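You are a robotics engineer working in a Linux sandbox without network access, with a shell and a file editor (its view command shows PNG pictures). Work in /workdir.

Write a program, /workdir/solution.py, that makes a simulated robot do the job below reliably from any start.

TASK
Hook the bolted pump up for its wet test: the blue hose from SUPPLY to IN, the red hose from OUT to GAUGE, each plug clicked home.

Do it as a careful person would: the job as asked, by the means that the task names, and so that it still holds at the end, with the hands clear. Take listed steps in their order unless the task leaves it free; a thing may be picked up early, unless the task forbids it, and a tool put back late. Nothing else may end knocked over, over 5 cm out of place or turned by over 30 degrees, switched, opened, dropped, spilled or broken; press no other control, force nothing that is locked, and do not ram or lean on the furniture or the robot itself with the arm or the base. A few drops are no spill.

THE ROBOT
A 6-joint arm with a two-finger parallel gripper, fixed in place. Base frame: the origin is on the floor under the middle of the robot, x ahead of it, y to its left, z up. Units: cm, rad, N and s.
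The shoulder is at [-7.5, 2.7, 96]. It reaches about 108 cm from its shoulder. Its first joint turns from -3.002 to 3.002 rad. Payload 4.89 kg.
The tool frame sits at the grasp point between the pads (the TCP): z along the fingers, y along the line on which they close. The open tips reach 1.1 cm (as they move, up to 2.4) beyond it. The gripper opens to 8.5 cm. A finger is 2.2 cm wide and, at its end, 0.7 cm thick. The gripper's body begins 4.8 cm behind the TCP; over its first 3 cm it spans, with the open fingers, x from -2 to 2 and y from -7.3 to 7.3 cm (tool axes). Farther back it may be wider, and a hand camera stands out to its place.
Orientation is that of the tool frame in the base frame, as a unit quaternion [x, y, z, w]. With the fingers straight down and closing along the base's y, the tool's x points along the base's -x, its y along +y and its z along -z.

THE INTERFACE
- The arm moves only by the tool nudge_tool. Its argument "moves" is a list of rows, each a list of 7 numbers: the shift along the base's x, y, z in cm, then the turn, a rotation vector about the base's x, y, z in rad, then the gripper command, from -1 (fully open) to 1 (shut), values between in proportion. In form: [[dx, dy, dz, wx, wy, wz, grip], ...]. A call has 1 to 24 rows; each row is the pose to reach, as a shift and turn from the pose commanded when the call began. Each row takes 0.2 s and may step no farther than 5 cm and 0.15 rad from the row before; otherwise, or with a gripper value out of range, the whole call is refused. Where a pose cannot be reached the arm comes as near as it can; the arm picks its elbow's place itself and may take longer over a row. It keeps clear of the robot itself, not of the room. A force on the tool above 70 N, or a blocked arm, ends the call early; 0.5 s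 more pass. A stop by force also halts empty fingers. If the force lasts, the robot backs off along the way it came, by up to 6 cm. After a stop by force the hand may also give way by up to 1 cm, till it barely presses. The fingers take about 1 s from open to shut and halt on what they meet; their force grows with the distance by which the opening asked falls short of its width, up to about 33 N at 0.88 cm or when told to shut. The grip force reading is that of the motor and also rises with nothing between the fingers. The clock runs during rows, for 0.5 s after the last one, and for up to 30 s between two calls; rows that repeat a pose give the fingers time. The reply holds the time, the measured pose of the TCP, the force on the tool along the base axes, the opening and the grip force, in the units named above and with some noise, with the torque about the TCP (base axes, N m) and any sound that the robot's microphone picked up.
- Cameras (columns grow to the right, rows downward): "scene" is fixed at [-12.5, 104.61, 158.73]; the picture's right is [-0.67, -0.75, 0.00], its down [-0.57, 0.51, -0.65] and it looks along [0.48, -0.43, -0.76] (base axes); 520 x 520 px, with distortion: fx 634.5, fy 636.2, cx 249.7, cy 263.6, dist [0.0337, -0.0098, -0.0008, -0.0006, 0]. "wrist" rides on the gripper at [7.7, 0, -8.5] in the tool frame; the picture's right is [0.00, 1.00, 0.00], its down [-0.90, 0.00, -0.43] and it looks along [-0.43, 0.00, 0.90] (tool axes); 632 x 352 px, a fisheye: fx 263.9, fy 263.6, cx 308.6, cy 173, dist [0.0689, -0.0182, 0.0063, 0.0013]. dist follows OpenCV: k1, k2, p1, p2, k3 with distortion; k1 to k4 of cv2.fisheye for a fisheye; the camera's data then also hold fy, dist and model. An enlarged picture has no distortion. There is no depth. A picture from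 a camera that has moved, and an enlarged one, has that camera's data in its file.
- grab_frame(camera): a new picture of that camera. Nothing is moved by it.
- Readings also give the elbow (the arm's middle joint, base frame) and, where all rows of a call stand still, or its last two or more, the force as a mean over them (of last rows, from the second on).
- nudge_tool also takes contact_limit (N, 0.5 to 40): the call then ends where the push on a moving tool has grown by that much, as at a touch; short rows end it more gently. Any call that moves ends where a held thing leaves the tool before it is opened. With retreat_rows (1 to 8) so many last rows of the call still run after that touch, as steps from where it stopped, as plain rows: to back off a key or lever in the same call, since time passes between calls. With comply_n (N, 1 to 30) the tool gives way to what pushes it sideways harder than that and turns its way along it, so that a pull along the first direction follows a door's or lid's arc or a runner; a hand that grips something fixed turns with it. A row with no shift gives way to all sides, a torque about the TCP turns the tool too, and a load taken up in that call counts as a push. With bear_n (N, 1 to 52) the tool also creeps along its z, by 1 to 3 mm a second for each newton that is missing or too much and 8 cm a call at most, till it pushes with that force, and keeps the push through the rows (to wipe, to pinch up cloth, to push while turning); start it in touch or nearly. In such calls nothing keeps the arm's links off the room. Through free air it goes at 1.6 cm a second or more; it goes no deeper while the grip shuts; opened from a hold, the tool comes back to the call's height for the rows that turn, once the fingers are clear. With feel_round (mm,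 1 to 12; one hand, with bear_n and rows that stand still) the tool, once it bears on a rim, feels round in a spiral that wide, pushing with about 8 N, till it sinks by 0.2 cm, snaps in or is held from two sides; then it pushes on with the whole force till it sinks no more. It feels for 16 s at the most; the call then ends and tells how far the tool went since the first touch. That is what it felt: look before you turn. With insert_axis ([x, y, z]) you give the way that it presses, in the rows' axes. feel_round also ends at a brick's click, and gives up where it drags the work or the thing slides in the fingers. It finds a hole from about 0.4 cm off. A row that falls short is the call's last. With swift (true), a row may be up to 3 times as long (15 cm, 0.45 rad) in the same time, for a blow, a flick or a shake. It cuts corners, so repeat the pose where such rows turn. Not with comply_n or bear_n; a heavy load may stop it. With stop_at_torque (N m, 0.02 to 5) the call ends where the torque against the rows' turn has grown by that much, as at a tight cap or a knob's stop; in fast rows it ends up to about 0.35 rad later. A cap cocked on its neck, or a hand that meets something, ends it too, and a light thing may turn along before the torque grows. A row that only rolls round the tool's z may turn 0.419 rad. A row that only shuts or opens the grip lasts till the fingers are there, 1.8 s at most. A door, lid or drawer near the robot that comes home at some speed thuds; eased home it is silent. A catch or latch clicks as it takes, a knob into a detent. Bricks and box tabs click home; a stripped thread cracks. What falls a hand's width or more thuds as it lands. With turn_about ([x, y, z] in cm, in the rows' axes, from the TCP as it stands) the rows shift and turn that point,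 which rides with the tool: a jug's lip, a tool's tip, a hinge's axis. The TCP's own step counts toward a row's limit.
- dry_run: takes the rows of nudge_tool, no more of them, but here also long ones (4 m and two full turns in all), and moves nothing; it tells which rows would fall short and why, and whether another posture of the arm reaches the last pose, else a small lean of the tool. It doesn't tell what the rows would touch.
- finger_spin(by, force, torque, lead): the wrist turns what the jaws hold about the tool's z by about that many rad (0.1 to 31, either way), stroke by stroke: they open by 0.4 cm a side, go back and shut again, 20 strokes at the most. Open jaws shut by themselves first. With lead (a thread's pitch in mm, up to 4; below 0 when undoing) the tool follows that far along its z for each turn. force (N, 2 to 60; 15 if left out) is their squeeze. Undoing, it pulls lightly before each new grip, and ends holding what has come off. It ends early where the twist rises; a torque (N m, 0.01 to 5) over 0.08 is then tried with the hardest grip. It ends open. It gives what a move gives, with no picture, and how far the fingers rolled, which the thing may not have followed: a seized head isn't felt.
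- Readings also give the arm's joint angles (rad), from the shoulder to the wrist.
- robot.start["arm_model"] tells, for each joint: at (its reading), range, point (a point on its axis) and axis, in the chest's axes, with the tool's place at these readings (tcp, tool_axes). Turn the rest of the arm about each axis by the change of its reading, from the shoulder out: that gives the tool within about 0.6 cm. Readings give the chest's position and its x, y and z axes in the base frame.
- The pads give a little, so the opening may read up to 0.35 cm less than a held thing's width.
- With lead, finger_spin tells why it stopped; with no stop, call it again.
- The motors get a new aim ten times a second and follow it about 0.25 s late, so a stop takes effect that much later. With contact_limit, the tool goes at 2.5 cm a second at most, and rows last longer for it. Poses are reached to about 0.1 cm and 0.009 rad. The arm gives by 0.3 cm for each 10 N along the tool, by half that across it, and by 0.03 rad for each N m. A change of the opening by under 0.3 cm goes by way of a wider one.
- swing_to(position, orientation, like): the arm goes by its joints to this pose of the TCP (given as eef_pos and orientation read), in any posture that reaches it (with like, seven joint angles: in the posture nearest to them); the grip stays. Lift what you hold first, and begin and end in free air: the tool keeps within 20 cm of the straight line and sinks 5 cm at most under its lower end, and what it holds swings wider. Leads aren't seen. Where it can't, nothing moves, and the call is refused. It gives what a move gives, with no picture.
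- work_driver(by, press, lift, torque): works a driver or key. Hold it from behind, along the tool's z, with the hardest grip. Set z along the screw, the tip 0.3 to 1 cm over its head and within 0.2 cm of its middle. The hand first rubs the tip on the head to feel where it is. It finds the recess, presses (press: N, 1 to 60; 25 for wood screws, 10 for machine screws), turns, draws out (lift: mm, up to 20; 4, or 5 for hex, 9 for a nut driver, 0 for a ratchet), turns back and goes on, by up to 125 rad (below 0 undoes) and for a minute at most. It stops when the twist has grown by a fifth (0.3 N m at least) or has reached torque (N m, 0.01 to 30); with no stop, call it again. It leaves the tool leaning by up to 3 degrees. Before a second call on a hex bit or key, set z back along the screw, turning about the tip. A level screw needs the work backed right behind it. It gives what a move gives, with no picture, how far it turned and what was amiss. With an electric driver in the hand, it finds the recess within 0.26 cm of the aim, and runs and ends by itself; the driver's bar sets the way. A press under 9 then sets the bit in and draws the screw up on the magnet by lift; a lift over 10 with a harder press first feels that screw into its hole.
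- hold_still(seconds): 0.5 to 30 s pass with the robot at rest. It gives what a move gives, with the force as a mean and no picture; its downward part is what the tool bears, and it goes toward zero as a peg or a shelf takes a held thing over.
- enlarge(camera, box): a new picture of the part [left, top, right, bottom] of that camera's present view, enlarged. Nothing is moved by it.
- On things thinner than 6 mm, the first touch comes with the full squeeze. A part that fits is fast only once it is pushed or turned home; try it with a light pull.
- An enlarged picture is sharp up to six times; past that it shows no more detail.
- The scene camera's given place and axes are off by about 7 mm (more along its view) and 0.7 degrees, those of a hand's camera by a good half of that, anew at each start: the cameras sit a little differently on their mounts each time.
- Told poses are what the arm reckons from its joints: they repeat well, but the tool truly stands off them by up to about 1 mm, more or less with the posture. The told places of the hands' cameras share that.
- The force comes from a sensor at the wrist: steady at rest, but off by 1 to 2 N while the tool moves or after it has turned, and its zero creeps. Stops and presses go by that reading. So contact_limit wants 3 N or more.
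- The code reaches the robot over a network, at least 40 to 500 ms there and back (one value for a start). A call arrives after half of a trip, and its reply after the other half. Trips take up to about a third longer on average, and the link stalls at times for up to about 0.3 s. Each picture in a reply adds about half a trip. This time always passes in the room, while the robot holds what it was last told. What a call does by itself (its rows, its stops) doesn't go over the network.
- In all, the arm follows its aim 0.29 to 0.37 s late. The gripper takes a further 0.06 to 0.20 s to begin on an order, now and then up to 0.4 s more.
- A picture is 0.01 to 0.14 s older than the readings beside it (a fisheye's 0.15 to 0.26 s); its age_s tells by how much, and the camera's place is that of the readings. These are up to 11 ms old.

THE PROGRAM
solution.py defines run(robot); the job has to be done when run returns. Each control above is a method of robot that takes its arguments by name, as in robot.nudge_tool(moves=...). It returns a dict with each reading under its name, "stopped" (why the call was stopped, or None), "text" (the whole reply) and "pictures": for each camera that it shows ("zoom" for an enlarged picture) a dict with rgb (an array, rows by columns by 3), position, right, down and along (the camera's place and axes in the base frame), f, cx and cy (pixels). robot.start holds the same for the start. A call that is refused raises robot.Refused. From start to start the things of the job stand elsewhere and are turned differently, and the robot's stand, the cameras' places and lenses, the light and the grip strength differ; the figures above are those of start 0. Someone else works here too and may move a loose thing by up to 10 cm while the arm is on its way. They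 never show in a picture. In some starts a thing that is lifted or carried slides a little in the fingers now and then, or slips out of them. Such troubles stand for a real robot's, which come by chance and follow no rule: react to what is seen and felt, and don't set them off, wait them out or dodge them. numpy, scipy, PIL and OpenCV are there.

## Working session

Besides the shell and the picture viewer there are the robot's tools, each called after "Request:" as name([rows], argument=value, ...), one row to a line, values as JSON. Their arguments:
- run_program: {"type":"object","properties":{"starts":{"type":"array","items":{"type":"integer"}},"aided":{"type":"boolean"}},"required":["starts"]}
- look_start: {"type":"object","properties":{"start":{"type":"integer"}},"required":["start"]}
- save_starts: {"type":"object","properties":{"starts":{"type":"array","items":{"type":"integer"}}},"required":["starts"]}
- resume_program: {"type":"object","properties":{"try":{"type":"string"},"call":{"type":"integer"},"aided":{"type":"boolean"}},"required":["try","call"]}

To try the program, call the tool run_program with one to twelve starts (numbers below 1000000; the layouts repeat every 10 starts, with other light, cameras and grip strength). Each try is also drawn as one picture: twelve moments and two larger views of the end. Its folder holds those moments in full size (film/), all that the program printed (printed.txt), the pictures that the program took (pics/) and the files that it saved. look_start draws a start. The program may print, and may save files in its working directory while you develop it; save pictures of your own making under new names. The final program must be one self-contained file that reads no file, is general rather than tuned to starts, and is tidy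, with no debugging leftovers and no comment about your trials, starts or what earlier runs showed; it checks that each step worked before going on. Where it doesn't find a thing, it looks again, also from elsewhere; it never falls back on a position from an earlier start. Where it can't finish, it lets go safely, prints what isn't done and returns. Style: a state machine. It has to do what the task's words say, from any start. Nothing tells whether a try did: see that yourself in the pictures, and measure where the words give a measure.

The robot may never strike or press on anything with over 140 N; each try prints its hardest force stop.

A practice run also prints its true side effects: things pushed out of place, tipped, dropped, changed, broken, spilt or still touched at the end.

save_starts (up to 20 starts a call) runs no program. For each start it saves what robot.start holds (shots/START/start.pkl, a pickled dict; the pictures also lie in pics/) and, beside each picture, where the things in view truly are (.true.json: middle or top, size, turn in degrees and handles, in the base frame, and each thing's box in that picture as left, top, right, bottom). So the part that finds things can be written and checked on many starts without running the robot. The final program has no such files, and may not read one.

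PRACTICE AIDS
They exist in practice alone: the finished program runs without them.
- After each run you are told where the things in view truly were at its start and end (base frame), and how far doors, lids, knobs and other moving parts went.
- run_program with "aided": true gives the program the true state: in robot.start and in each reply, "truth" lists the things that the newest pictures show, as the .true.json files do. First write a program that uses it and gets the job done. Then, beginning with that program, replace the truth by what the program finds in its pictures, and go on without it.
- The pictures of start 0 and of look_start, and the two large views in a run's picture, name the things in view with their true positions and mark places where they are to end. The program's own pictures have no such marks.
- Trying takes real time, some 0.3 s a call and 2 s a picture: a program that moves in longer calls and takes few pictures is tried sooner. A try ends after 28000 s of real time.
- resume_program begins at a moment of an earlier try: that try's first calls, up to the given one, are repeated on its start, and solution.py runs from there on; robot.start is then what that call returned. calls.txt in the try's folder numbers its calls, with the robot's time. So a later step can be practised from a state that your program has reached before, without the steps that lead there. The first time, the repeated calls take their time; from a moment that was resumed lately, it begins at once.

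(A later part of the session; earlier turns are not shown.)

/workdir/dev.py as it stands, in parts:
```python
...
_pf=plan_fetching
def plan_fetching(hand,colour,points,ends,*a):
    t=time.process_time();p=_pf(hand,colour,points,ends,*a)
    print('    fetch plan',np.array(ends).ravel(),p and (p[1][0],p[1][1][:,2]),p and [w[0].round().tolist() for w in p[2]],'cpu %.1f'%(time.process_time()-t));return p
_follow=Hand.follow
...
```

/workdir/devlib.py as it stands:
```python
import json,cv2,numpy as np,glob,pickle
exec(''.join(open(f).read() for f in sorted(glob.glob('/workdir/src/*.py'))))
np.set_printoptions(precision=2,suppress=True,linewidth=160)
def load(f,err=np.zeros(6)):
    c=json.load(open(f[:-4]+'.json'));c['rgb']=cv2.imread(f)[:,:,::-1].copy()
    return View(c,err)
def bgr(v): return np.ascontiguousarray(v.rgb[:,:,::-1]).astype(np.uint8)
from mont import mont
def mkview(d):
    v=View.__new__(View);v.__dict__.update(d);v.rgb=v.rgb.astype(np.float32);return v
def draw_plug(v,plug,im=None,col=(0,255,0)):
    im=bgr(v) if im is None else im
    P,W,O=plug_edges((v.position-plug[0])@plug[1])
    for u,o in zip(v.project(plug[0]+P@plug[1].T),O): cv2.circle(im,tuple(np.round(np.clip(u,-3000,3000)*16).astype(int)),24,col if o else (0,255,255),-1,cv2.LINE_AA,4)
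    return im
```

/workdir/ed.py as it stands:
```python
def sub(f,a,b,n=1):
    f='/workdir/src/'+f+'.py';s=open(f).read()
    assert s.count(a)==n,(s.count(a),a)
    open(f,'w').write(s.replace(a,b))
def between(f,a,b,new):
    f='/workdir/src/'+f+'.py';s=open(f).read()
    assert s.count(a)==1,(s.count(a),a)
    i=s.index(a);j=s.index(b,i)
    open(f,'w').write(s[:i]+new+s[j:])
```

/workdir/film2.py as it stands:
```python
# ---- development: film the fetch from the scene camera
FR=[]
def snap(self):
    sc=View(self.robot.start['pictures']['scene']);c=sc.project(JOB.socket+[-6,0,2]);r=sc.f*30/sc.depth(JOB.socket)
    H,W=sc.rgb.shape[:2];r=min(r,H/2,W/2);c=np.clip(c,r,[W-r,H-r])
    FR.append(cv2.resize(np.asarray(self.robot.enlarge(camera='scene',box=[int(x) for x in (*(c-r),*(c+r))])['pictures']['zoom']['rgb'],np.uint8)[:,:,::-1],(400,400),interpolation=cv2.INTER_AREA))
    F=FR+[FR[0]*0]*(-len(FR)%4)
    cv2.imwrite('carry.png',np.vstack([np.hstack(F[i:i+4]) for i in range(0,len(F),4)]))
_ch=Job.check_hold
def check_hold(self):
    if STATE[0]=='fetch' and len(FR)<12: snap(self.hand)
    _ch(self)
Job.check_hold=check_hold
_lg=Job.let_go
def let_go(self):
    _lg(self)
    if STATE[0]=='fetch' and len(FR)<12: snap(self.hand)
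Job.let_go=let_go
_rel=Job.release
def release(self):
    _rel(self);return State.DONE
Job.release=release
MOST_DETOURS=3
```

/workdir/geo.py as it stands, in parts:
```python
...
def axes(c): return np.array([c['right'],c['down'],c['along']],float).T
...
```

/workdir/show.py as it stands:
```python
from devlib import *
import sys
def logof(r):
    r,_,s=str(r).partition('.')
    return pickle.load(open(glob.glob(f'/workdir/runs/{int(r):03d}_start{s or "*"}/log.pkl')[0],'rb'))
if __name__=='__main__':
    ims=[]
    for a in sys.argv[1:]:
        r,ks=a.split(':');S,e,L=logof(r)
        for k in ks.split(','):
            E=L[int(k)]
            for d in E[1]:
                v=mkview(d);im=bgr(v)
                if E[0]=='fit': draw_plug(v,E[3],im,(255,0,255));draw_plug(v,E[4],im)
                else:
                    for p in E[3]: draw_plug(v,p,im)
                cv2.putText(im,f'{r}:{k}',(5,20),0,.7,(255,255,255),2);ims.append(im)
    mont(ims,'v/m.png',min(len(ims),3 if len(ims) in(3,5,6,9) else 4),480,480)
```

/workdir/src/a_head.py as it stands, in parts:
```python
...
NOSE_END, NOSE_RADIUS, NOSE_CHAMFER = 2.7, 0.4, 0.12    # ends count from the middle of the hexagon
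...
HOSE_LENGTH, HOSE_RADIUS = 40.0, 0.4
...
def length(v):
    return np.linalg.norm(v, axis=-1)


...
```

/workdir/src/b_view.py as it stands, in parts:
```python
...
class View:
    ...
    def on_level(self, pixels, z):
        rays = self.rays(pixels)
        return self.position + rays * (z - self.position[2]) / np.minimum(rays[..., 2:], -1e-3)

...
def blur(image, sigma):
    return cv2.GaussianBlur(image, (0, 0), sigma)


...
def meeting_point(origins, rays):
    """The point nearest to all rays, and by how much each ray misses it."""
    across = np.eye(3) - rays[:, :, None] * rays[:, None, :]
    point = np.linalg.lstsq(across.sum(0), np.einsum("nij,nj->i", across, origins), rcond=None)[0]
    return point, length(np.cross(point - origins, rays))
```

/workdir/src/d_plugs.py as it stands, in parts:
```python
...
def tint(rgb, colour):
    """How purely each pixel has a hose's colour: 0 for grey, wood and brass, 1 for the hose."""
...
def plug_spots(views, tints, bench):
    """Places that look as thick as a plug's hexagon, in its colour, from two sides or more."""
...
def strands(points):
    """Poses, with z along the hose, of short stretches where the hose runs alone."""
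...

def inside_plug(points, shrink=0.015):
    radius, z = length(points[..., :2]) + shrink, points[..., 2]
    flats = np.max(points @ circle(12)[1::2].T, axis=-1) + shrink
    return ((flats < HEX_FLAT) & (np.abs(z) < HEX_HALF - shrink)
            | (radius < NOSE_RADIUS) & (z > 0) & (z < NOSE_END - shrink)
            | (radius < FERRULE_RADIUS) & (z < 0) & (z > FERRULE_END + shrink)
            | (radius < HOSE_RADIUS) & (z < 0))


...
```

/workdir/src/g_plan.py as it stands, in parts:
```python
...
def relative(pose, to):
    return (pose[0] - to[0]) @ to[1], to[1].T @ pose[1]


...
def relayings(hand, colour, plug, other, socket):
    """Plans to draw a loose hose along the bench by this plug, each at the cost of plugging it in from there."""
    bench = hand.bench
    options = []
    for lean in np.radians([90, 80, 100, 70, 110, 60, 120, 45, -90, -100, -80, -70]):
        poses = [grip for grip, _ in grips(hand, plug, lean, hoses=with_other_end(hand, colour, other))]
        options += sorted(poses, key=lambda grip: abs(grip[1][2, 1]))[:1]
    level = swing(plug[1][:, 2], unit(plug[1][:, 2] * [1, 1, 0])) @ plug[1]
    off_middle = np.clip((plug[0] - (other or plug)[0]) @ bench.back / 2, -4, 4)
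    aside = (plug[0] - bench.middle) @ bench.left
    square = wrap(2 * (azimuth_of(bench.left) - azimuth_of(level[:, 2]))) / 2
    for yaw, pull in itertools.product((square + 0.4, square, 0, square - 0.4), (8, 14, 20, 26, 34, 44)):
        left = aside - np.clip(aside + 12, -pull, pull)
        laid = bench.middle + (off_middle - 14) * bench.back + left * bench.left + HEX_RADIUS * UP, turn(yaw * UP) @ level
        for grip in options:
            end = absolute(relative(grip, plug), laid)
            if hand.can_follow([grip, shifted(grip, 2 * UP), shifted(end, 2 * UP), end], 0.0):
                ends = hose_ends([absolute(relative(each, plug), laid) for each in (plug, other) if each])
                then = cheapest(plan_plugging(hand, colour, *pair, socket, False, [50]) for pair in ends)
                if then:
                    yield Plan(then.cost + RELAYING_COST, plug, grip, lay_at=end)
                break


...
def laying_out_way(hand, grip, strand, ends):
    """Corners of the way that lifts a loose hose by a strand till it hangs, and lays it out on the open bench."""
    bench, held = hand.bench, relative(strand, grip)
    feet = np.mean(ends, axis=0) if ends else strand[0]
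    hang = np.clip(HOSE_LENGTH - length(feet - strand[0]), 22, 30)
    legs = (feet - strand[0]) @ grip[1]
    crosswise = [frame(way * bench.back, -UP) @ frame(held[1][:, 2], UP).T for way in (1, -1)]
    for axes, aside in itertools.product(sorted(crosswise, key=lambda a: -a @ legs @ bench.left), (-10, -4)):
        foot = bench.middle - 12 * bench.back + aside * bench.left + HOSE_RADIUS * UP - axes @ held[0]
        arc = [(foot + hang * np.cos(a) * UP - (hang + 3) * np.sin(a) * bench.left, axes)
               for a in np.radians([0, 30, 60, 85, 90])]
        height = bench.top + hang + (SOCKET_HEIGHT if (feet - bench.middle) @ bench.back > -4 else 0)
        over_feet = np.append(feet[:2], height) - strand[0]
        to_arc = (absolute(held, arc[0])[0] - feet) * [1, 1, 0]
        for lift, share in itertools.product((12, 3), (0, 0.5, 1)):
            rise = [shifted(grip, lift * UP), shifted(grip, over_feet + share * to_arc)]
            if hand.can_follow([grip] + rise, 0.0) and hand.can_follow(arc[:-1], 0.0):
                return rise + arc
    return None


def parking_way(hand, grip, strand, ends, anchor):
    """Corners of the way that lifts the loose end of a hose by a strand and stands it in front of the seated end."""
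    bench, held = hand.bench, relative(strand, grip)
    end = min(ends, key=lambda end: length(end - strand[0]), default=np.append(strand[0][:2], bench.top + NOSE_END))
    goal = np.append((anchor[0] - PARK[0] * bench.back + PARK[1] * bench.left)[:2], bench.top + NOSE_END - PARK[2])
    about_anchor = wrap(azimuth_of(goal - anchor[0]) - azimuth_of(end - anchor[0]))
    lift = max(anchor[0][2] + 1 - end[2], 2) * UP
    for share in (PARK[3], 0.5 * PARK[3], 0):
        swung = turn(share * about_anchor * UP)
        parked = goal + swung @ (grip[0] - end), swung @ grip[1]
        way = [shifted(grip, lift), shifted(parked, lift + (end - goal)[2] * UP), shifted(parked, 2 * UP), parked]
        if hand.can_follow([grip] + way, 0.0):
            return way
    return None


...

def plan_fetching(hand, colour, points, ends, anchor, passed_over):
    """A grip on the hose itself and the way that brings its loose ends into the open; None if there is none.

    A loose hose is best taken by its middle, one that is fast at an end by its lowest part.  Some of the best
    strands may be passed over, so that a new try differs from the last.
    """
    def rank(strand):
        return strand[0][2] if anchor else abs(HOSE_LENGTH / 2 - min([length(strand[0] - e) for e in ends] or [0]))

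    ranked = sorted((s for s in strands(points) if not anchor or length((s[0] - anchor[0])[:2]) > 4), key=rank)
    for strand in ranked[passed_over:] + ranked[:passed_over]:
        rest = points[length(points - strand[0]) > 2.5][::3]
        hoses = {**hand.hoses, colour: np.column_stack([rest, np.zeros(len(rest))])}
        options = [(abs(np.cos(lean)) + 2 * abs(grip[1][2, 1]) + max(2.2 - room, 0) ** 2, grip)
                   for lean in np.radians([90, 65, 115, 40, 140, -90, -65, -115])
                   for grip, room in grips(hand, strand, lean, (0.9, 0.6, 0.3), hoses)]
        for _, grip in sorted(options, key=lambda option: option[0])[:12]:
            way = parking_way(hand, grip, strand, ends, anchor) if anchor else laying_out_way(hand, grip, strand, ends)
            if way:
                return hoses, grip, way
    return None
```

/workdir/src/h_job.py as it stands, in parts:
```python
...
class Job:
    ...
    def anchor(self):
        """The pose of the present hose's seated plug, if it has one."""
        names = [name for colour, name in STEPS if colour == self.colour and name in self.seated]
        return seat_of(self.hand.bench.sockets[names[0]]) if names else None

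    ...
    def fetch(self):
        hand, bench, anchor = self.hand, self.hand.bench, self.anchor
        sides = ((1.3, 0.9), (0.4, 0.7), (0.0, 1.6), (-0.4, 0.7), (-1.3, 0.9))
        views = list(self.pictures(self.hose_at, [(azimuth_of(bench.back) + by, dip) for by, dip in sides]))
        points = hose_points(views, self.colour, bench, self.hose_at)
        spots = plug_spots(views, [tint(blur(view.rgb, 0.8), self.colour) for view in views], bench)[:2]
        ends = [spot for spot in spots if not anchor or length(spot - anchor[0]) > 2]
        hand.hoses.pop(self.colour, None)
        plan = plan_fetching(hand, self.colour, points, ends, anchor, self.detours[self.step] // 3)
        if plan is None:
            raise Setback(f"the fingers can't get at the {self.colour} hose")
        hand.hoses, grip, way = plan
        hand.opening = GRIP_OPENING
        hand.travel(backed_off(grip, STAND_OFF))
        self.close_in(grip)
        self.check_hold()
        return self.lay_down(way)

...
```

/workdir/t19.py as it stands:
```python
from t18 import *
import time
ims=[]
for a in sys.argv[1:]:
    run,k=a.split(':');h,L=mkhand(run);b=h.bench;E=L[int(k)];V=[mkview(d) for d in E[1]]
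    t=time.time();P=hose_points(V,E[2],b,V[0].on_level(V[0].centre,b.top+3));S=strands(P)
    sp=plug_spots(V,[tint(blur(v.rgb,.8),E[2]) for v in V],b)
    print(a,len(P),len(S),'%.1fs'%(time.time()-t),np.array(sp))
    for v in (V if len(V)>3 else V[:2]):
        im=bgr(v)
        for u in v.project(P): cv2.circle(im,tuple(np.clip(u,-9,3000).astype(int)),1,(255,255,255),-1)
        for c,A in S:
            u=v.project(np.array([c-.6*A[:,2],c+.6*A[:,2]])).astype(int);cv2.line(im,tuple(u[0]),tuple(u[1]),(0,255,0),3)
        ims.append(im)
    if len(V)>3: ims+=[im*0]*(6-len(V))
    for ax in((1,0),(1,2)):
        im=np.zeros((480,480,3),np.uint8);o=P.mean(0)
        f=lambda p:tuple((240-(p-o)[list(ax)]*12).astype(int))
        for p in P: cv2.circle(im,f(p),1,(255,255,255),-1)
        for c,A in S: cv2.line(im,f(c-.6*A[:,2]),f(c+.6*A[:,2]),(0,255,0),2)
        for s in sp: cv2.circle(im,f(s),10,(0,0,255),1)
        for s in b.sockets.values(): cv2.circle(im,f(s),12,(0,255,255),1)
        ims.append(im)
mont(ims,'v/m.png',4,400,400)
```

View /workdir/v/m.png

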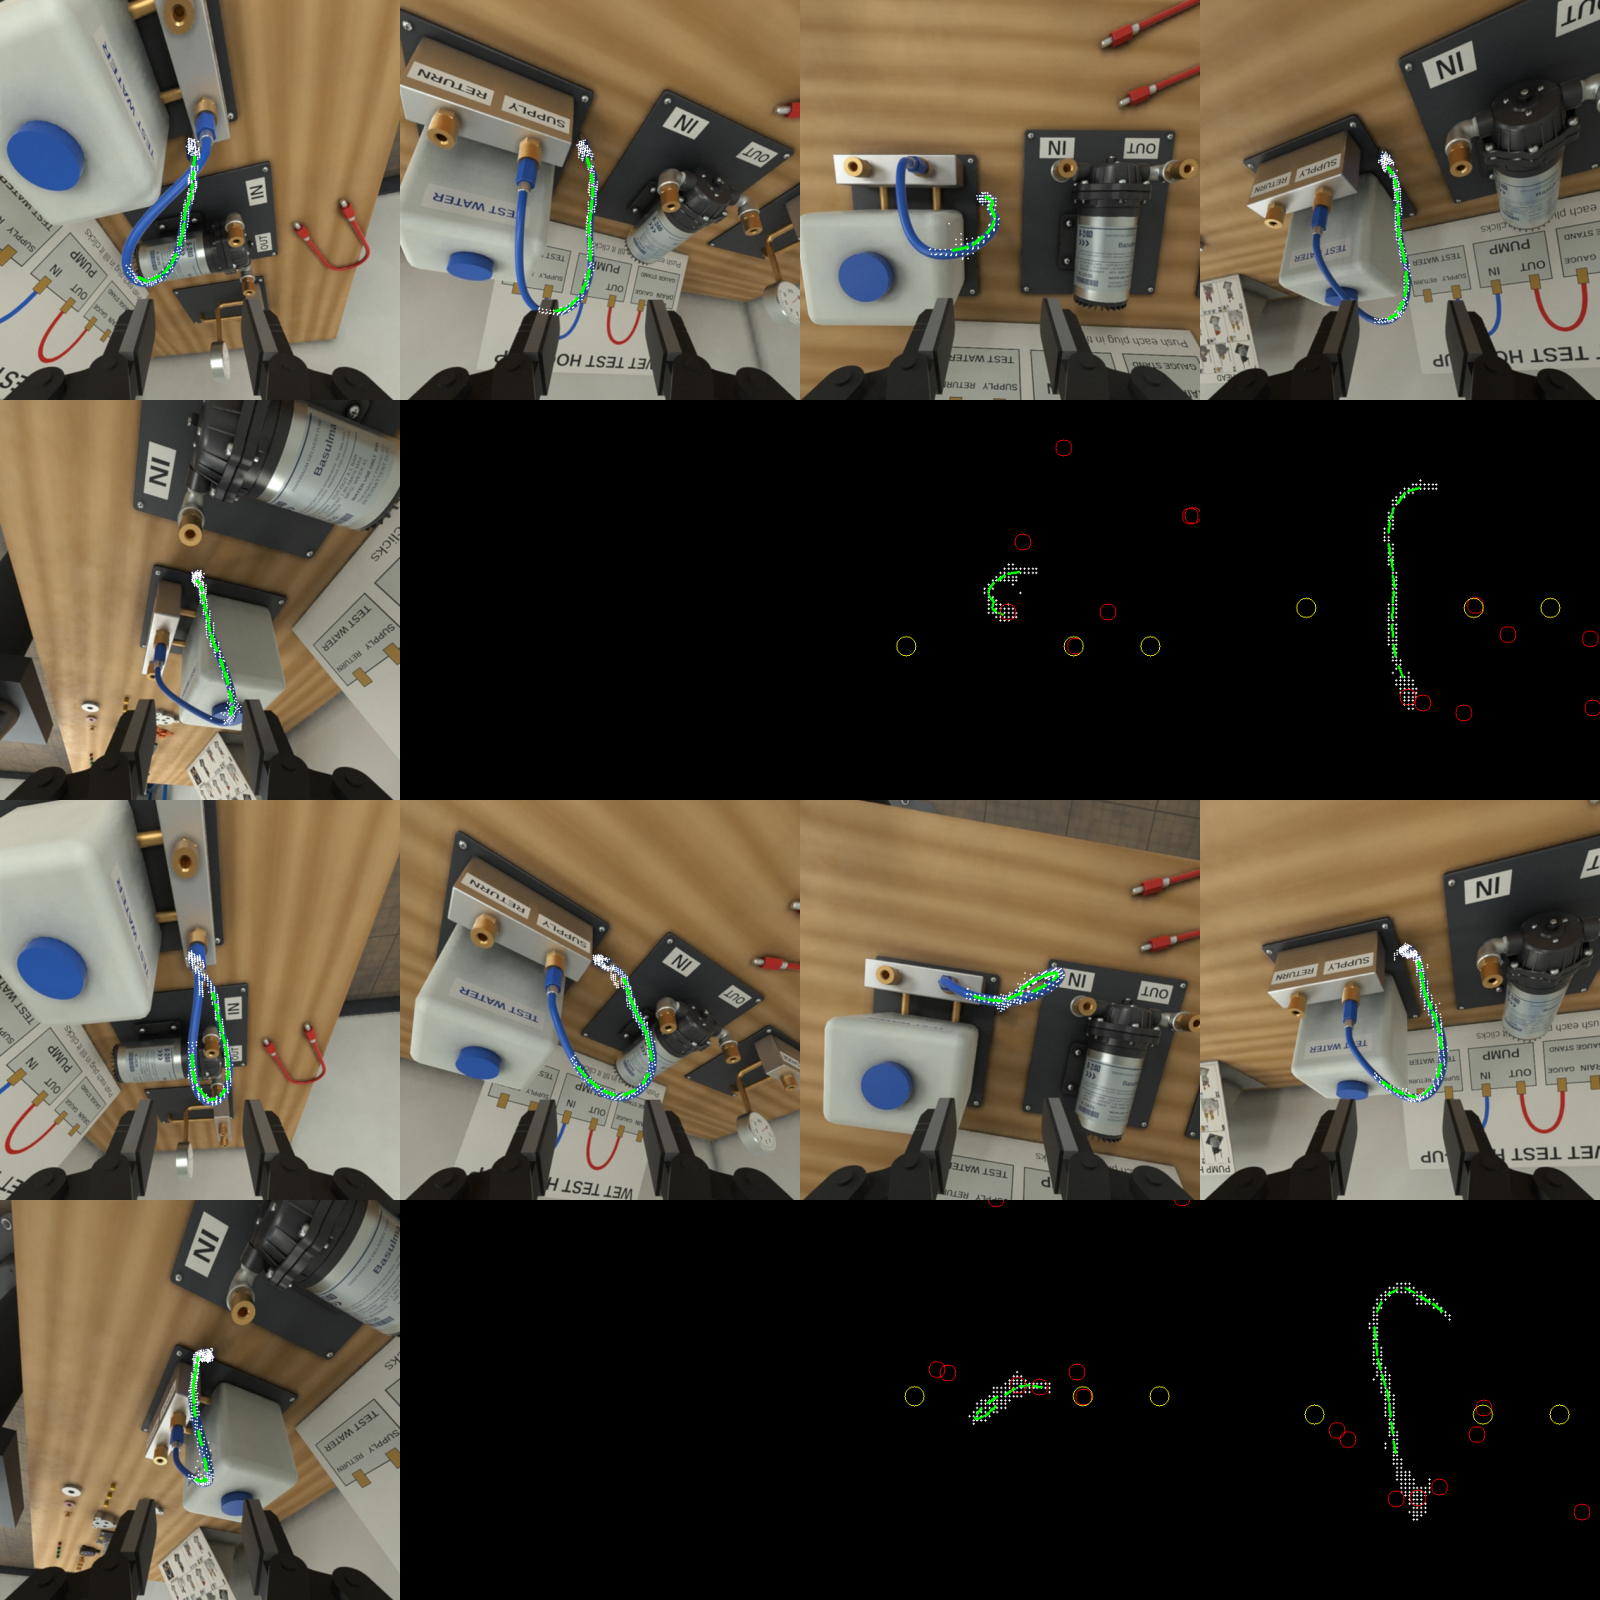

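```bash
cd /workdir && python - <<'E'
from ed import *
sub('d_plugs','''def inside_plug(''','''def thick_part(points):
    """The middle of those points where the hose is as thick as a plug; None if it is thin all over."""
    thick = [point for point in points if np.sum(length(points - point) < 1.25) > 62]
    return np.median(thick, axis=0) if thick else None


def inside_plug(''')
sub('g_plan','''    feet = np.mean(ends, axis=0) if ends else strand[0]
''','''    feet = strand[0] if ends is None else ends
''')
sub('g_plan','''def parking_way(hand, grip, strand, ends, anchor):''','''def parking_way(hand, grip, strand, end, anchor):''')
sub('g_plan','''    bench, held = hand.bench, relative(strand, grip)
    end = min(ends, key=lambda end: length(end - strand[0]), default=np.append(strand[0][:2], bench.top + NOSE_END))
''','''    bench = hand.bench
    if end is None or length((end - strand[0])[:2]) > 8:
        end = np.append(strand[0][:2], bench.top + NOSE_END)
''')
sub('g_plan','def plan_fetching(hand, colour, points, ends, anchor, passed_over):','def plan_fetching(hand, colour, points, anchor, passed_over):')
between('g_plan','    def rank(strand):','    for strand in ranked','''    loose = points if anchor is None else points[length((points - anchor[0])[:, :2]) > 2.5]
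    ends = thick_part(loose[loose[:, 2] < hand.bench.top + 15])

    def rank(strand):
        return strand[0][2] if anchor or ends is None else abs(HOSE_LENGTH / 2 - length(strand[0] - ends))

    ranked = sorted(strands(loose), key=rank)
''')
sub('h_job','''        spots = plug_spots(views, [tint(blur(view.rgb, 0.8), self.colour) for view in views], bench)[:2]
        ends = [spot for spot in spots if not anchor or length(spot - anchor[0]) > 2]
''','')
sub('h_job','points, ends, anchor, self','points, anchor, self')
s=open('dev.py').read()
s=s.replace("def plan_fetching(hand,colour,points,ends,*a):","_tp=thick_part\ndef thick_part(P):\n    e=_tp(P);print('    ends',e);return e\ndef plan_fetching(hand,colour,points,*a):").replace("points,ends,*a)","points,*a)").replace("np.array(ends).ravel(),","")
open('dev.py','w').write(s)
s=open('t19.py').read()
s=s.replace("V[0].on_level(V[0].centre,b.top+3)","meeting_point(np.array([v.position for v in V]),np.array([v.axes[:,2] for v in V]))[0]").replace("sp=plug_spots(V,[tint(blur(v.rgb,.8),E[2]) for v in V],b)","sp=[x for x in [thick_part(P)] if x is not None]")
open('t19.py','w').write(s)
E
python mkres.py 25.13 - film2.py
```

```text
(no output)
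```

Request:
resume_program(try="025_start13", call=58, aided=true)

```text
start 13: the program ran to its end; ended at 300 s after 73 calls; force stops 0; side effects: none; picture: runs/030_start13/film.png
truly, at the start (base frame, cm): blue test hose middle [31.6, 48.9, 74.5]; blue hose plug middle [23.0, 56.7, 74.8], turned 37.0 degrees; blue hose plug middle [30.1, 60.4, 74.8], turned 38.0 degrees; red test hose middle [29.5, 80.7, 74.5]; red hose plug middle [22.3, 71.6, 74.8], turned -8.0 degrees; red hose plug middle [29.9, 69.1, 74.8], turned -8.0 degrees
truly, at the end (base frame, cm): blue test hose middle [36.1, 48.6, 90.6]; blue hose plug middle [41.0, 42.3, 85.9], turned 59.0 degrees; blue hose plug middle [36.6, 48.2, 76.5], turned 44.0 degrees; red test hose middle [29.5, 80.7, 74.5]; red hose plug middle [22.3, 71.6, 74.8], turned -8.0 degrees; red hose plug middle [29.9, 69.1, 74.8], turned -8.0 degrees
[162.9] fetch ('blue', 'SUPPLY')
blue plug in IN: NOT DONE
red plug in OUT: NOT DONE
red plug in GAUGE: NOT DONE
```

```bash
cd /workdir && cut -c1-300 runs/030_start13/dev.txt | head -60; python mkres.py 25.19 - film2.py
```

```text
[133.7] find ('blue', 'SUPPLY')
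    find#0 2
    find#1 3
    hose#1 3 1040
    find#2 2
    find#3 3
    hose#3 3 770
[162.9] fetch ('blue', 'SUPPLY')
    hose#4 5 940
    ends [32.22 50.31 75.18]
    fetch plan (array([47.09, 57.96, 80.26]), array([-0.22,  0.35, -0.91])) [[47.0, 58.0, 92.0], [33.0, 50.0, 99.0], [28.0, 56.0, 99.0], [28.0, 43.0, 96.0], [28.0, 33.0, 88.0], [28.0, 30.0, 78.0], [28.0, 30.0, 76.0]] cpu 0.9
    follow row 7: the force on the tool changed by as None F [0.4 0.2 0. ] w 0.65 
[224.3] find ('blue', 'SUPPLY')
    find#5 2 [21.96 47.06 74.78][-0.14  0.99 -0.02] [32.42 47.61 74.78][-0.07  0.99  0.08]
[233.5] inspect ('blue', 'SUPPLY')
    fit#6 [22.01 47.05 74.79] [-0.14  0.99  0.  ] d [ 0.05 -0.01  0.01] shares [1.   0.96]
    plan cost 0.09 lean 50 tool [-0.08  0.64 -0.76] az 60 1.0 None cpu 3.2
[243.5] grip ('blue', 'SUPPLY')
    fit#7 [22.01 47.05 74.8 ] [-0.14  0.99  0.  ] d [-0.   -0.01  0.01] shares [1.   0.96 1.  ]
    held [-0.19 -0.    2.36] [0.77 0.01 0.64] w 1.8
[260.8] carry ('blue', 'SUPPLY')
[273.9] align ('blue', 'SUPPLY')
    held#8 [-0.25  0.02  2.33] lean 50.7 share 1.00 w 1.8
    held#9 [-0.25  0.02  2.29] lean 51.1 share 1.00 w 1.8
[280.1] enter ('blue', 'SUPPLY')
    follow None None F [-0.1  0.8  4. ] w 1.8 h 0.66
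[287.5] push ('blue', 'SUPPLY')
    follow None snap F [ 0.47  1.1  14.49] w 1.8 h 0.03
[290.4] tug ('blue', 'SUPPLY')
    follow None None F [0.33 0.61 0.73] w 1.8 h 0.03
    follow None None F [ -0.49  -0.4  -10.1 ] w 1.8 h 0.04
    follow None None F [-2.2 -2.3 -4.9] w 1.8 h 0.04
[295.6] release ('blue', 'SUPPLY')
blue plug in SUPPLY: clicked home
blue plug in IN: NOT DONE
red plug in OUT: NOT DONE
red plug in GAUGE: NOT DONE
```

Request:
resume_program(try="025_start19", call=54, aided=true)

```text
start 19: the program ran to its end; ended at 263 s after 83 calls; force stops 0; side effects: none; picture: runs/031_start19/film.png
truly, at the start (base frame, cm): blue test hose middle [31.0, 35.6, 74.5]; blue hose plug middle [26.9, 46.4, 74.8], turned 10.0 degrees; blue hose plug middle [34.9, 46.5, 74.8], turned 11.0 degrees; red test hose middle [30.6, 84.0, 74.5]; red hose plug middle [27.6, 72.8, 74.8], turned 15.0 degrees; red hose plug middle [35.5, 73.5, 74.8], turned 16.0 degrees; piston middle [42.0, 2.4, 74.8], turned -90.0 degrees; valve plate middle [53.7, -5.0, 74.7], turned -90.0 degrees; piston middle [42.0, -2.3, 74.8], turned -90.0 degrees
truly, at the end (base frame, cm): blue test hose middle [53.3, 41.0, 90.1]; blue hose plug middle [46.0, 37.3, 85.9], turned -29.0 degrees; blue hose plug middle [50.6, 43.3, 76.4], turned -62.0 degrees; red test hose middle [30.6, 84.0, 74.5]; red hose plug middle [27.6, 72.8, 74.8], turned 15.0 degrees; red hose plug middle [35.5, 73.5, 74.8], turned 16.0 degrees; piston middle [42.0, 2.4, 74.8], turned -90.0 degrees; piston middle [42.0, -2.3, 74.8], turned -90.0 degrees; wobble plate middle [33.0, -4.0, 74.6], turned -90.0 degrees
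[121.8] fetch ('blue', 'SUPPLY')
blue plug in IN: NOT DONE
red plug in OUT: NOT DONE
red plug in GAUGE: NOT DONE
```

```bash
cd /workdir && cut -c1-300 runs/031_start19/dev.txt | head -60; python mkres.py 25.15 SUPPLY,IN film2.py
```

```text
[ 98.7] find ('blue', 'SUPPLY')
    find#0 2
    find#1 3
    hose#1 3 1111
    find#2 2
    find#3 3
    hose#3 3 579
[121.8] fetch ('blue', 'SUPPLY')
    hose#4 5 662
    ends [38.68 47.78 75.15]
    fetch plan (array([54.39, 49.73, 77.05]), array([ 0.08,  0.14, -0.99])) [[54.0, 50.0, 89.0], [39.0, 48.0, 100.0], [34.0, 51.0, 100.0], [34.0, 38.0, 97.0], [34.0, 28.0, 88.0], [34.0, 24.0, 79.0], [34.0, 24.0, 76.0]] cpu 0.7
    travel by joints with the plug
[179.6] find ('blue', 'SUPPLY')
    find#5 2 [32.69 40.18 74.75][0.7  0.71 0.05]
    find#6 3 [32.67 40.2  74.75][0.7  0.71 0.05]
    hose#6 3 224
    find#7 2 [32.51 40.2  74.82][0.67 0.74 0.04]
    find#8 3 [32.49 40.19 74.85][0.67 0.74 0.02]
    hose#8 3 233
[202.2] inspect ('blue', 'SUPPLY')
    fit#9 [32.5  40.18 74.87] [ 0.68  0.74 -0.  ] d [-0.19  0.    0.13] shares [0.92 0.94]
    plan cost 1.19 lean 60 tool [ 0.23  0.46 -0.85] az 60 1 None cpu 2.1
[211.6] grip ('blue', 'SUPPLY')
    fit#10 [32.51 40.22 74.86] [ 0.68  0.73 -0.  ] d [ 0.01  0.03 -0.01] shares [0.96 0.96 1.  ]
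    held [-0.01  0.    2.41] [0.87 0.   0.5 ] w 1.68
[226.9] carry ('blue', 'SUPPLY')
    travel by joints with the plug
[241.2] align ('blue', 'SUPPLY')
    held#11 [-0.09 -0.03  2.49] lean 59.7 share 1.00 w 1.6
    held#12 [-0.11 -0.07  2.53] lean 59.6 share 1.00 w 1.57
[246.2] enter ('blue', 'SUPPLY')
    follow None None F [ 0.6 -0.1  4. ] w 1.57 h 0.69
[252.7] push ('blue', 'SUPPLY')
    follow None snap F [ 1.28  0.7  14.72] w 1.57 h -0.02
[255.3] tug ('blue', 'SUPPLY')
    follow None None F [0.87 0.82 1.1 ] w 1.57 h -0.03
    follow None None F [ -0.92  -0.72 -10.77] w 1.57 h -0.01
    follow None None F [ 1.9  0.9 -1.3] w 1.57 h -0.00
[259.6] release ('blue', 'SUPPLY')
blue plug in SUPPLY: clicked home
blue plug in IN: NOT DONE
red plug in OUT: NOT DONE
red plug in GAUGE: NOT DONE
```

Request:
resume_program(try="025_start15", call=171, aided=true)

```text
start 15: the program ran to its end; ended at 655 s after 112 calls; force stops 0; side effects: wt red hose is still touched; picture: runs/032_start15/film.png
truly, at the start (base frame, cm): blue test hose middle [26.9, 49.2, 74.5]; blue hose plug middle [28.5, 60.7, 74.8], turned -20.0 degrees; blue hose plug middle [35.6, 56.9, 74.8], turned -17.0 degrees; red test hose middle [29.2, 88.7, 74.5]; red hose plug middle [26.2, 77.5, 74.8], turned 16.0 degrees; red hose plug middle [34.2, 78.3, 74.8], turned 16.0 degrees
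truly, at the end (base frame, cm): blue test hose middle [46.5, 55.9, 96.3]; blue hose plug middle [46.0, 47.3, 85.9], turned 59.0 degrees; blue hose plug middle [46.0, 64.1, 85.9], turned -6.0 degrees; red test hose middle [39.3, 70.6, 91.3]; red hose plug middle [36.2, 71.3, 78.1], turned -59.0 degrees; red hose plug middle [45.9, 77.8, 86.0], turned -146.0 degrees; hook-up chart middle [78.9, 68.9, 87.3], turned -86.0 degrees
[416.6] fetch ('red', 'OUT')
FETCH: the fingers hold no hose: they are 0.00 cm apart
[457.4] fetch ('red', 'OUT')
red plug in GAUGE: NOT DONE
```

```bash
cd /workdir && cut -c1-300 runs/032_start15/dev.txt | head -60
```

```text
[404.3] find ('red', 'OUT')
    find#0 2 [30.86 85.52 74.75][-0.1  -1.   -0.03]
    find#1 3 [30.87 85.53 74.75][-0.09 -1.   -0.04] [33.9  85.28 74.75][-0.45 -0.89 -0.03]
[416.6] inspect ('red', 'OUT')
[416.6] fetch ('red', 'OUT')
    hose#2 4 1043
    ends [31.1  85.21 75.55]
    fetch plan (array([34.22, 96.8 , 80.09]), array([-0.  ,  0.5 , -0.87])) [[34.0, 97.0, 92.0], [31.0, 84.0, 103.0], [32.0, 61.0, 102.0], [32.0, 46.0, 99.0], [32.0, 36.0, 89.0], [32.0, 32.0, 78.0], [32.0, 32.0, 76.0]] cpu 1.2
FETCH: the fingers hold no hose: they are 0.00 cm apart
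[445.7] recover ('red', 'OUT')
[450.2] find ('red', 'OUT')
    find#3 2 [30.9  85.54 74.75][-0.1  -1.   -0.03] [33.92 85.3  74.75][-0.46 -0.89 -0.03]
[457.4] inspect ('red', 'OUT')
[457.4] fetch ('red', 'OUT')
    hose#4 5 744
    ends [31.14 85.22 75.15]
    fetch plan (array([31.75, 96.66, 76.63]), array([ 0.07,  0.42, -0.9 ])) [[32.0, 97.0, 89.0], [31.0, 84.0, 103.0], [35.0, 61.0, 104.0], [35.0, 46.0, 100.0], [35.0, 35.0, 90.0], [35.0, 31.0, 79.0], [35.0, 31.0, 76.0]] cpu 1.2
    follow row 10: the force on the tool changed by a None F [-0.1 -0.3  1.3] w 0.63 
[518.8] find ('red', 'OUT')
    find#5 2
    find#6 3
    hose#6 3 0
    find#7 2
    find#8 3
    hose#8 3 0
    find#9 2
    find#10 3
    hose#10 3 0
    find#11 2
    find#12 3
    hose#12 3 0
    hose#12 0 0
    hose#12 0 0
    find#13 2 [40.79 46.83 74.75][0.78 0.63 0.03]
    find#14 3 [40.79 46.84 74.75][0.77 0.63 0.03] [46.22 31.04 74.75][ 1.    0.03 -0.03]
[588.3] inspect ('red', 'OUT')
    fit#15 [40.82 46.86 74.75] [ 0.78  0.63 -0.01] d [ 0.03  0.03 -0.  ] shares [1.   0.98]
    plan cost 1.09 lean 50 tool [ 0.41  0.49 -0.77] az 35 1.0 None cpu 5.3
[600.1] grip ('red', 'OUT')
    fit#16 [40.81 46.87 74.75] [ 0.78  0.63 -0.01] d [-0.01  0.01  0.01] shares [1.   0.98 1.  ]
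    held [-0.19 -0.    2.4 ] [ 0.76 -0.    0.65] w 1.85
[618.5] carry ('red', 'OUT')
[629.4] align ('red', 'OUT')
    held#17 [-0.17  0.01  2.44] lean 50.9 share 0.97 w 1.85
    held#18 [-0.21  0.07  2.47] lean 50.5 share 1.00 w 1.85
[635.2] enter ('red', 'OUT')
    follow None None F [-0.6 -1.6  3.8] w 1.81 h 0.70
[642.3] push ('red', 'OUT')
    follow None snap F [-1.39 -1.39 12.11] w 1.81 h 0.10
[645.0] tug ('red', 'OUT')
    follow None None F [0.97 1.28 0.63] w 1.81 h 0.10
    follow None None F [-0.65  0.57 -7.63] w 1.81 h 0.10
    follow None None F [-2.2 -2.5 -6.8] w 1.81 h 0.10
[650.0] release ('red', 'OUT')
blue plug in SUPPLY: clicked home
blue plug in IN: clicked home
red plug in OUT: clicked home
red plug in GAUGE: NOT DONE
```

View /workdir/runs/031_start19/carry.png

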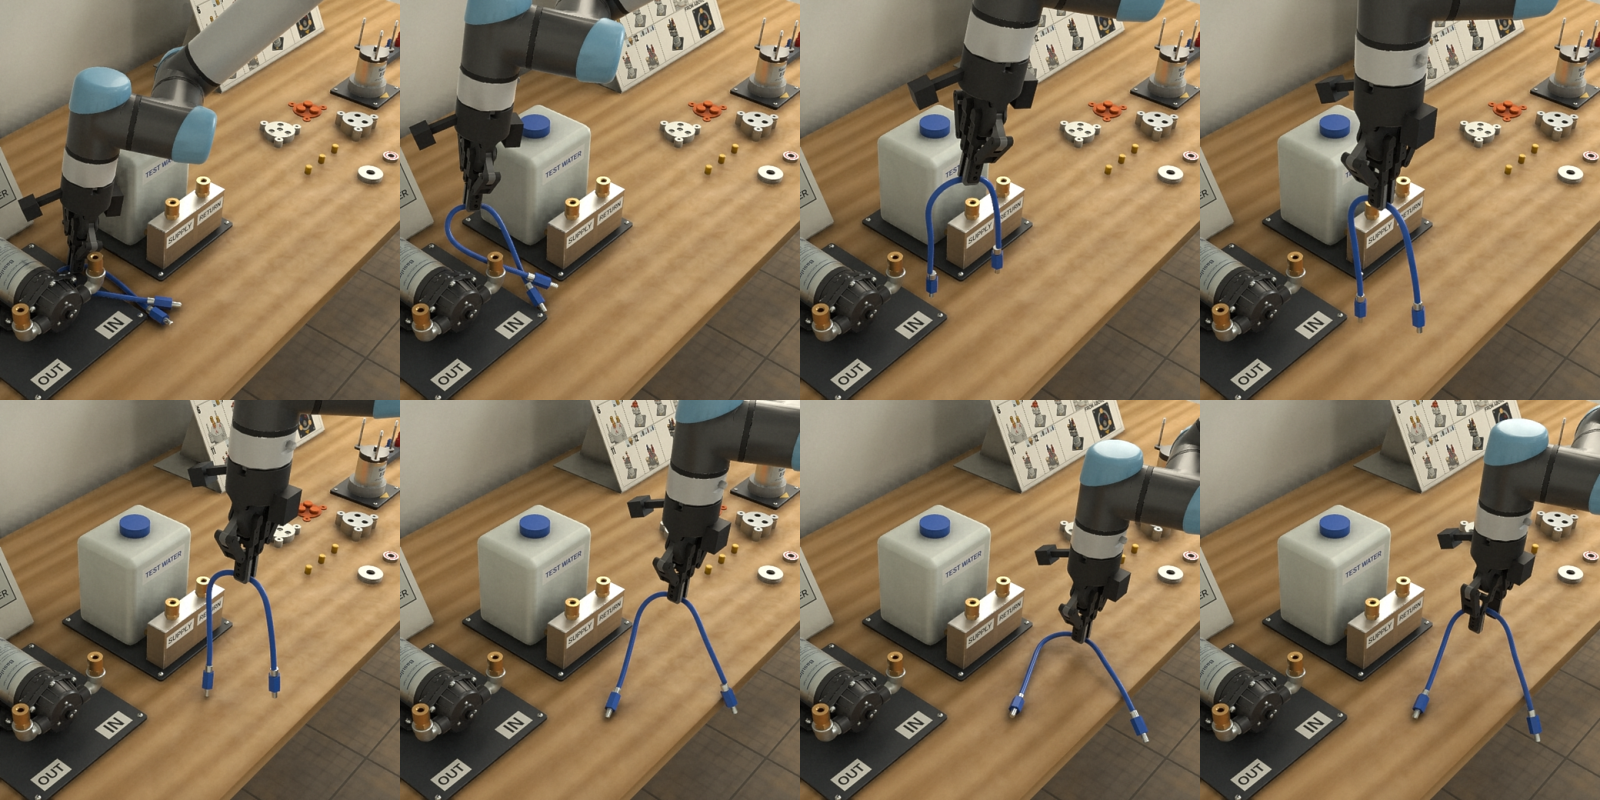

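View /workdir/runs/032_start15/carry.png

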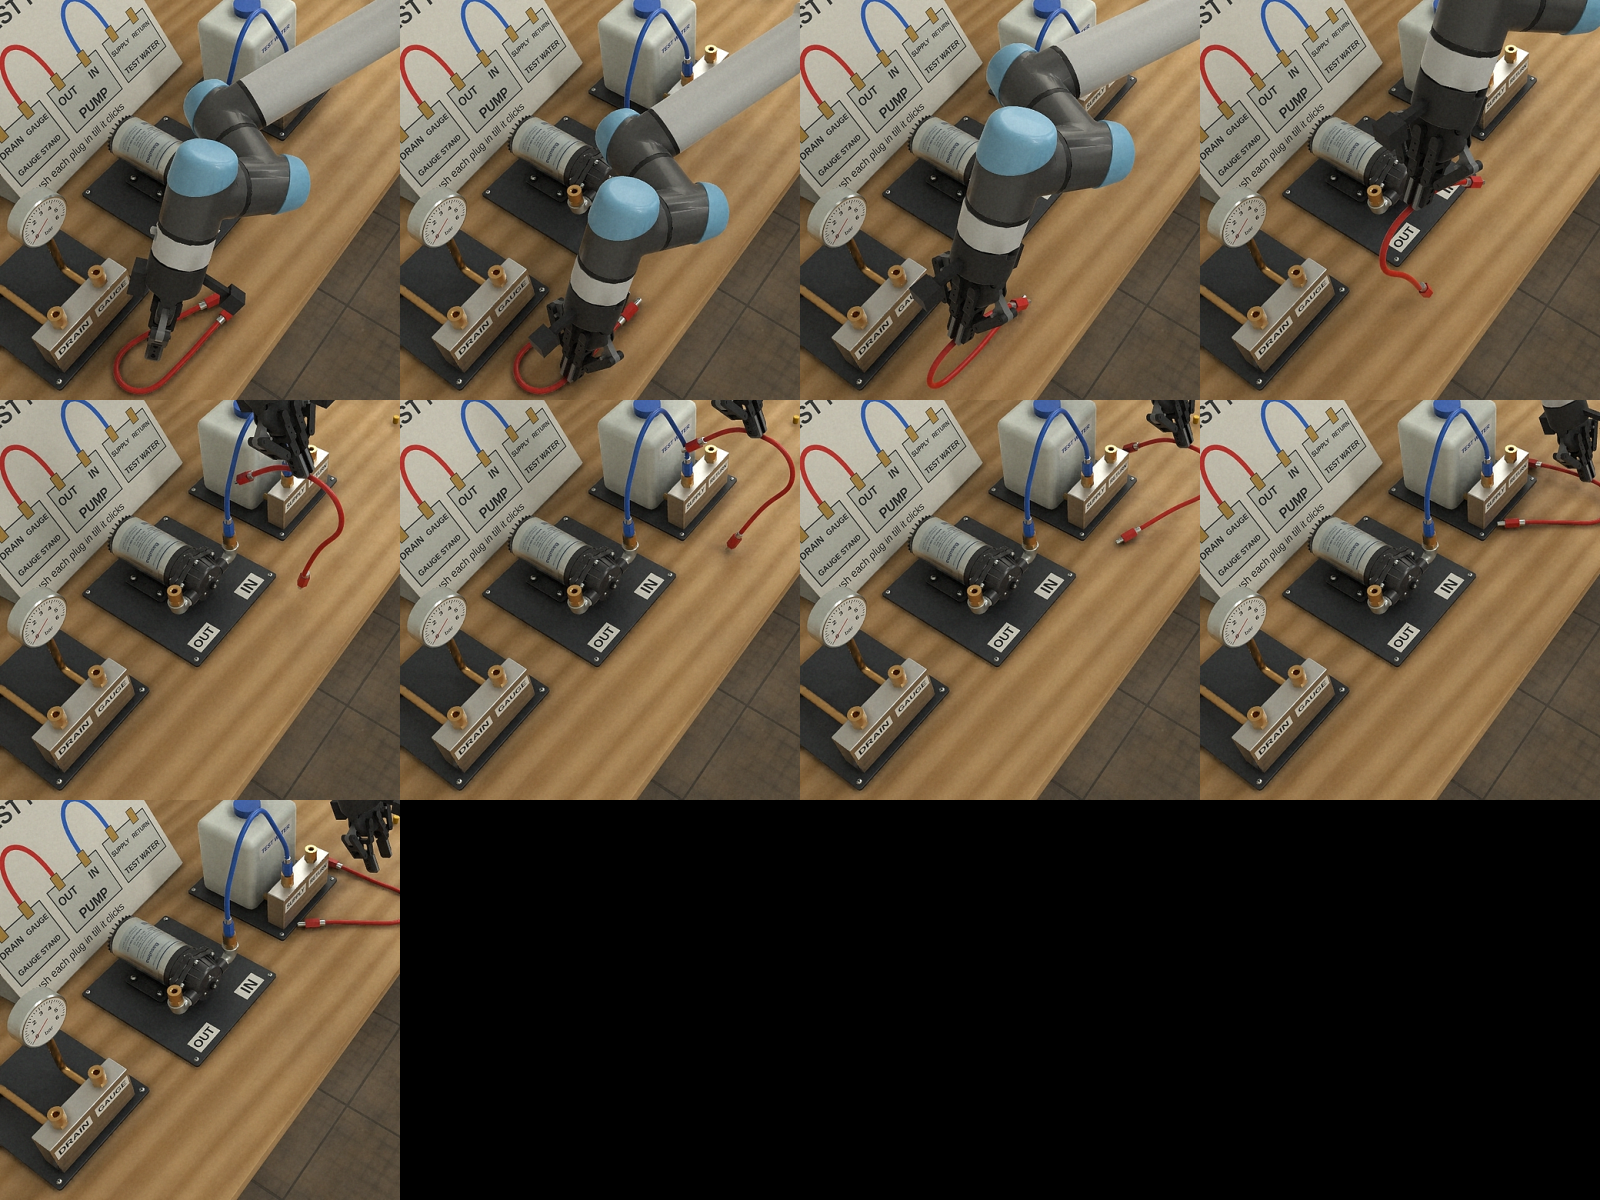

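```bash
cd /workdir && python show.py 31.19:5 32.15:13
```

```text
(no output)
```

View /workdir/v/m.png

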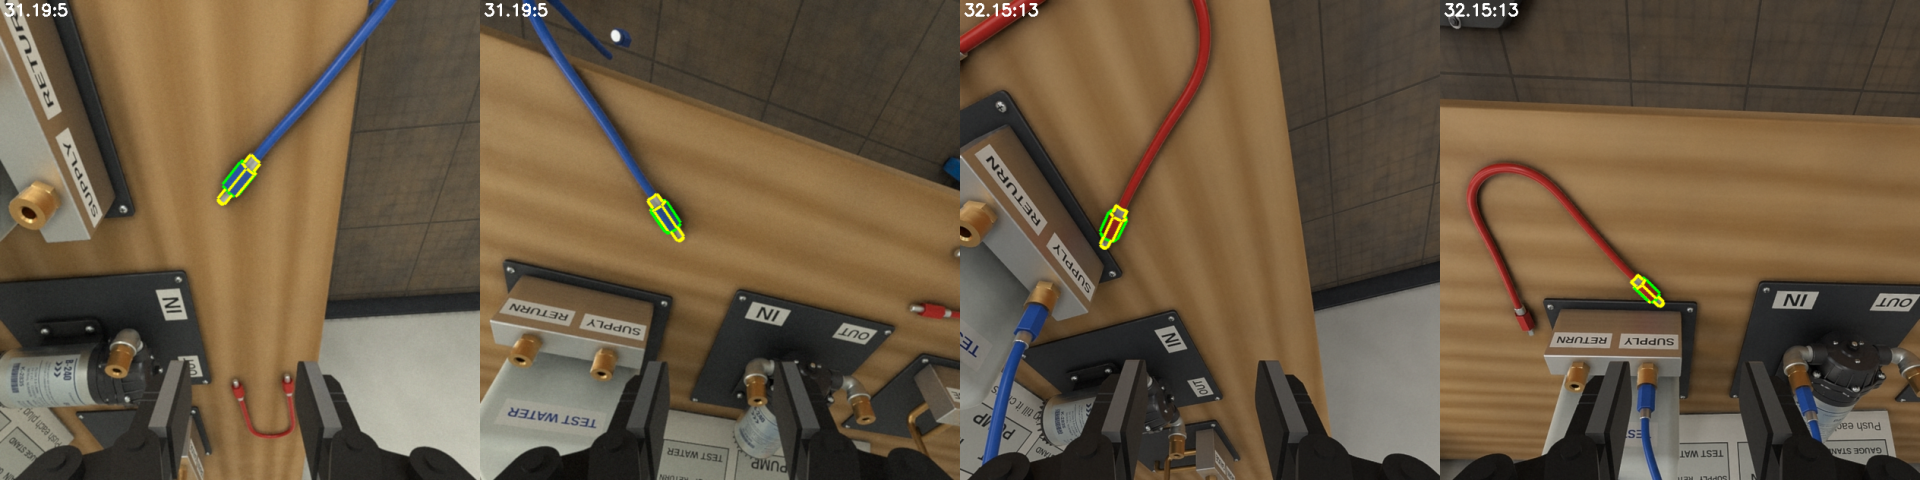

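```bash
cd /workdir && for s in 0 2 5 6 7 8 9; do echo == $s $(grep mount runs/023_start$s/dev.txt | awk -F'[' '{print $7}'); grep -B6 -A4 "] relay" runs/023_start$s/dev.txt | grep "find#\|plan" | cut -c1-150; done
```

```text
== 0 41.05 77.86 84.76]
    plan cost 1.20 lean 90 tool [ 0.01 -0.   -1.  ] az None None [23.02 63.26 76.66] cpu 7.1
    find#16 2 [32.08 76.42 74.75][ 0.9  -0.43  0.04]
    find#17 3 [32.08 76.41 74.75][ 0.9  -0.44  0.05]
    find#18 2 [23.21 63.52 74.75][ 0.55 -0.83 -0.04] [31.98 76.48 74.75][ 0.91 -0.42  0.02]
== 2 46.03 72.9 84.66]
    plan cost 1.17 lean 120 tool [ 0.2   0.45 -0.87] az None None [35.71 62.7  76.79] cpu 3.6
    find#18 2 [35.44 64.07 74.65][-0.2  -0.98  0.05] [20.7  75.43 74.65][-0.84 -0.54 -0.08]
== 5 46.03 77.91 84.72]
    plan cost 1.20 lean 90 tool [ 0.01 -0.   -1.  ] az None None [27.95 63.77 76.62] cpu 6.9
    find#13 2 [37.44 73.72 74.87][ 0.75 -0.65  0.1 ]
    find#14 3 [37.45 73.71 74.84][ 0.75 -0.66  0.09]
    find#15 2 [28.13 63.77 74.7 ][ 0.47 -0.88 -0.03] [37.36 73.7  74.79][ 0.75 -0.66  0.07]
== 6 51.03 67.98 84.65]
    plan cost 0.96 lean 90 tool [ 0.01 -0.   -1.  ] az None None [33.23 59.47 76.54] cpu 6.3
    find#13 2 [33.35 59.47 74.63][ 0.39 -0.92 -0.02] [45.24 79.95 74.67][1.   0.06 0.03]
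== 7 50.9 67.84 84.79]
    plan cost 0.96 lean 90 tool [ 0.    0.02 -1.  ] az None None [33.16 59.   76.69] cpu 7.2
    find#13 2 [33.29 58.92 74.77][ 0.42 -0.91 -0.02] [44.02 79.71 74.77][1.   0.09 0.01]
== 8 56. 67.95 84.75]
    plan cost 0.88 lean 80 tool [ 0.1  -0.16 -0.98] az None None [45.26 62.06 76.81] cpu 8.1
    find#13 2 [39.3  61.21 74.74][ 0.42 -0.91  0.01] [45.33 61.72 74.74][ 0.25 -0.97  0.03]
== 9 46.06 67.92 84.74]
    plan cost 1.07 lean 80 tool [ 0.03 -0.18 -0.98] az None None [35.82 66.16 76.79] cpu 7.2
    find#15 2 [24.15 66.71 74.72][-0.06 -1.   -0.01] [35.91 65.88 74.73][ 0.22 -0.98 -0.  ]
```

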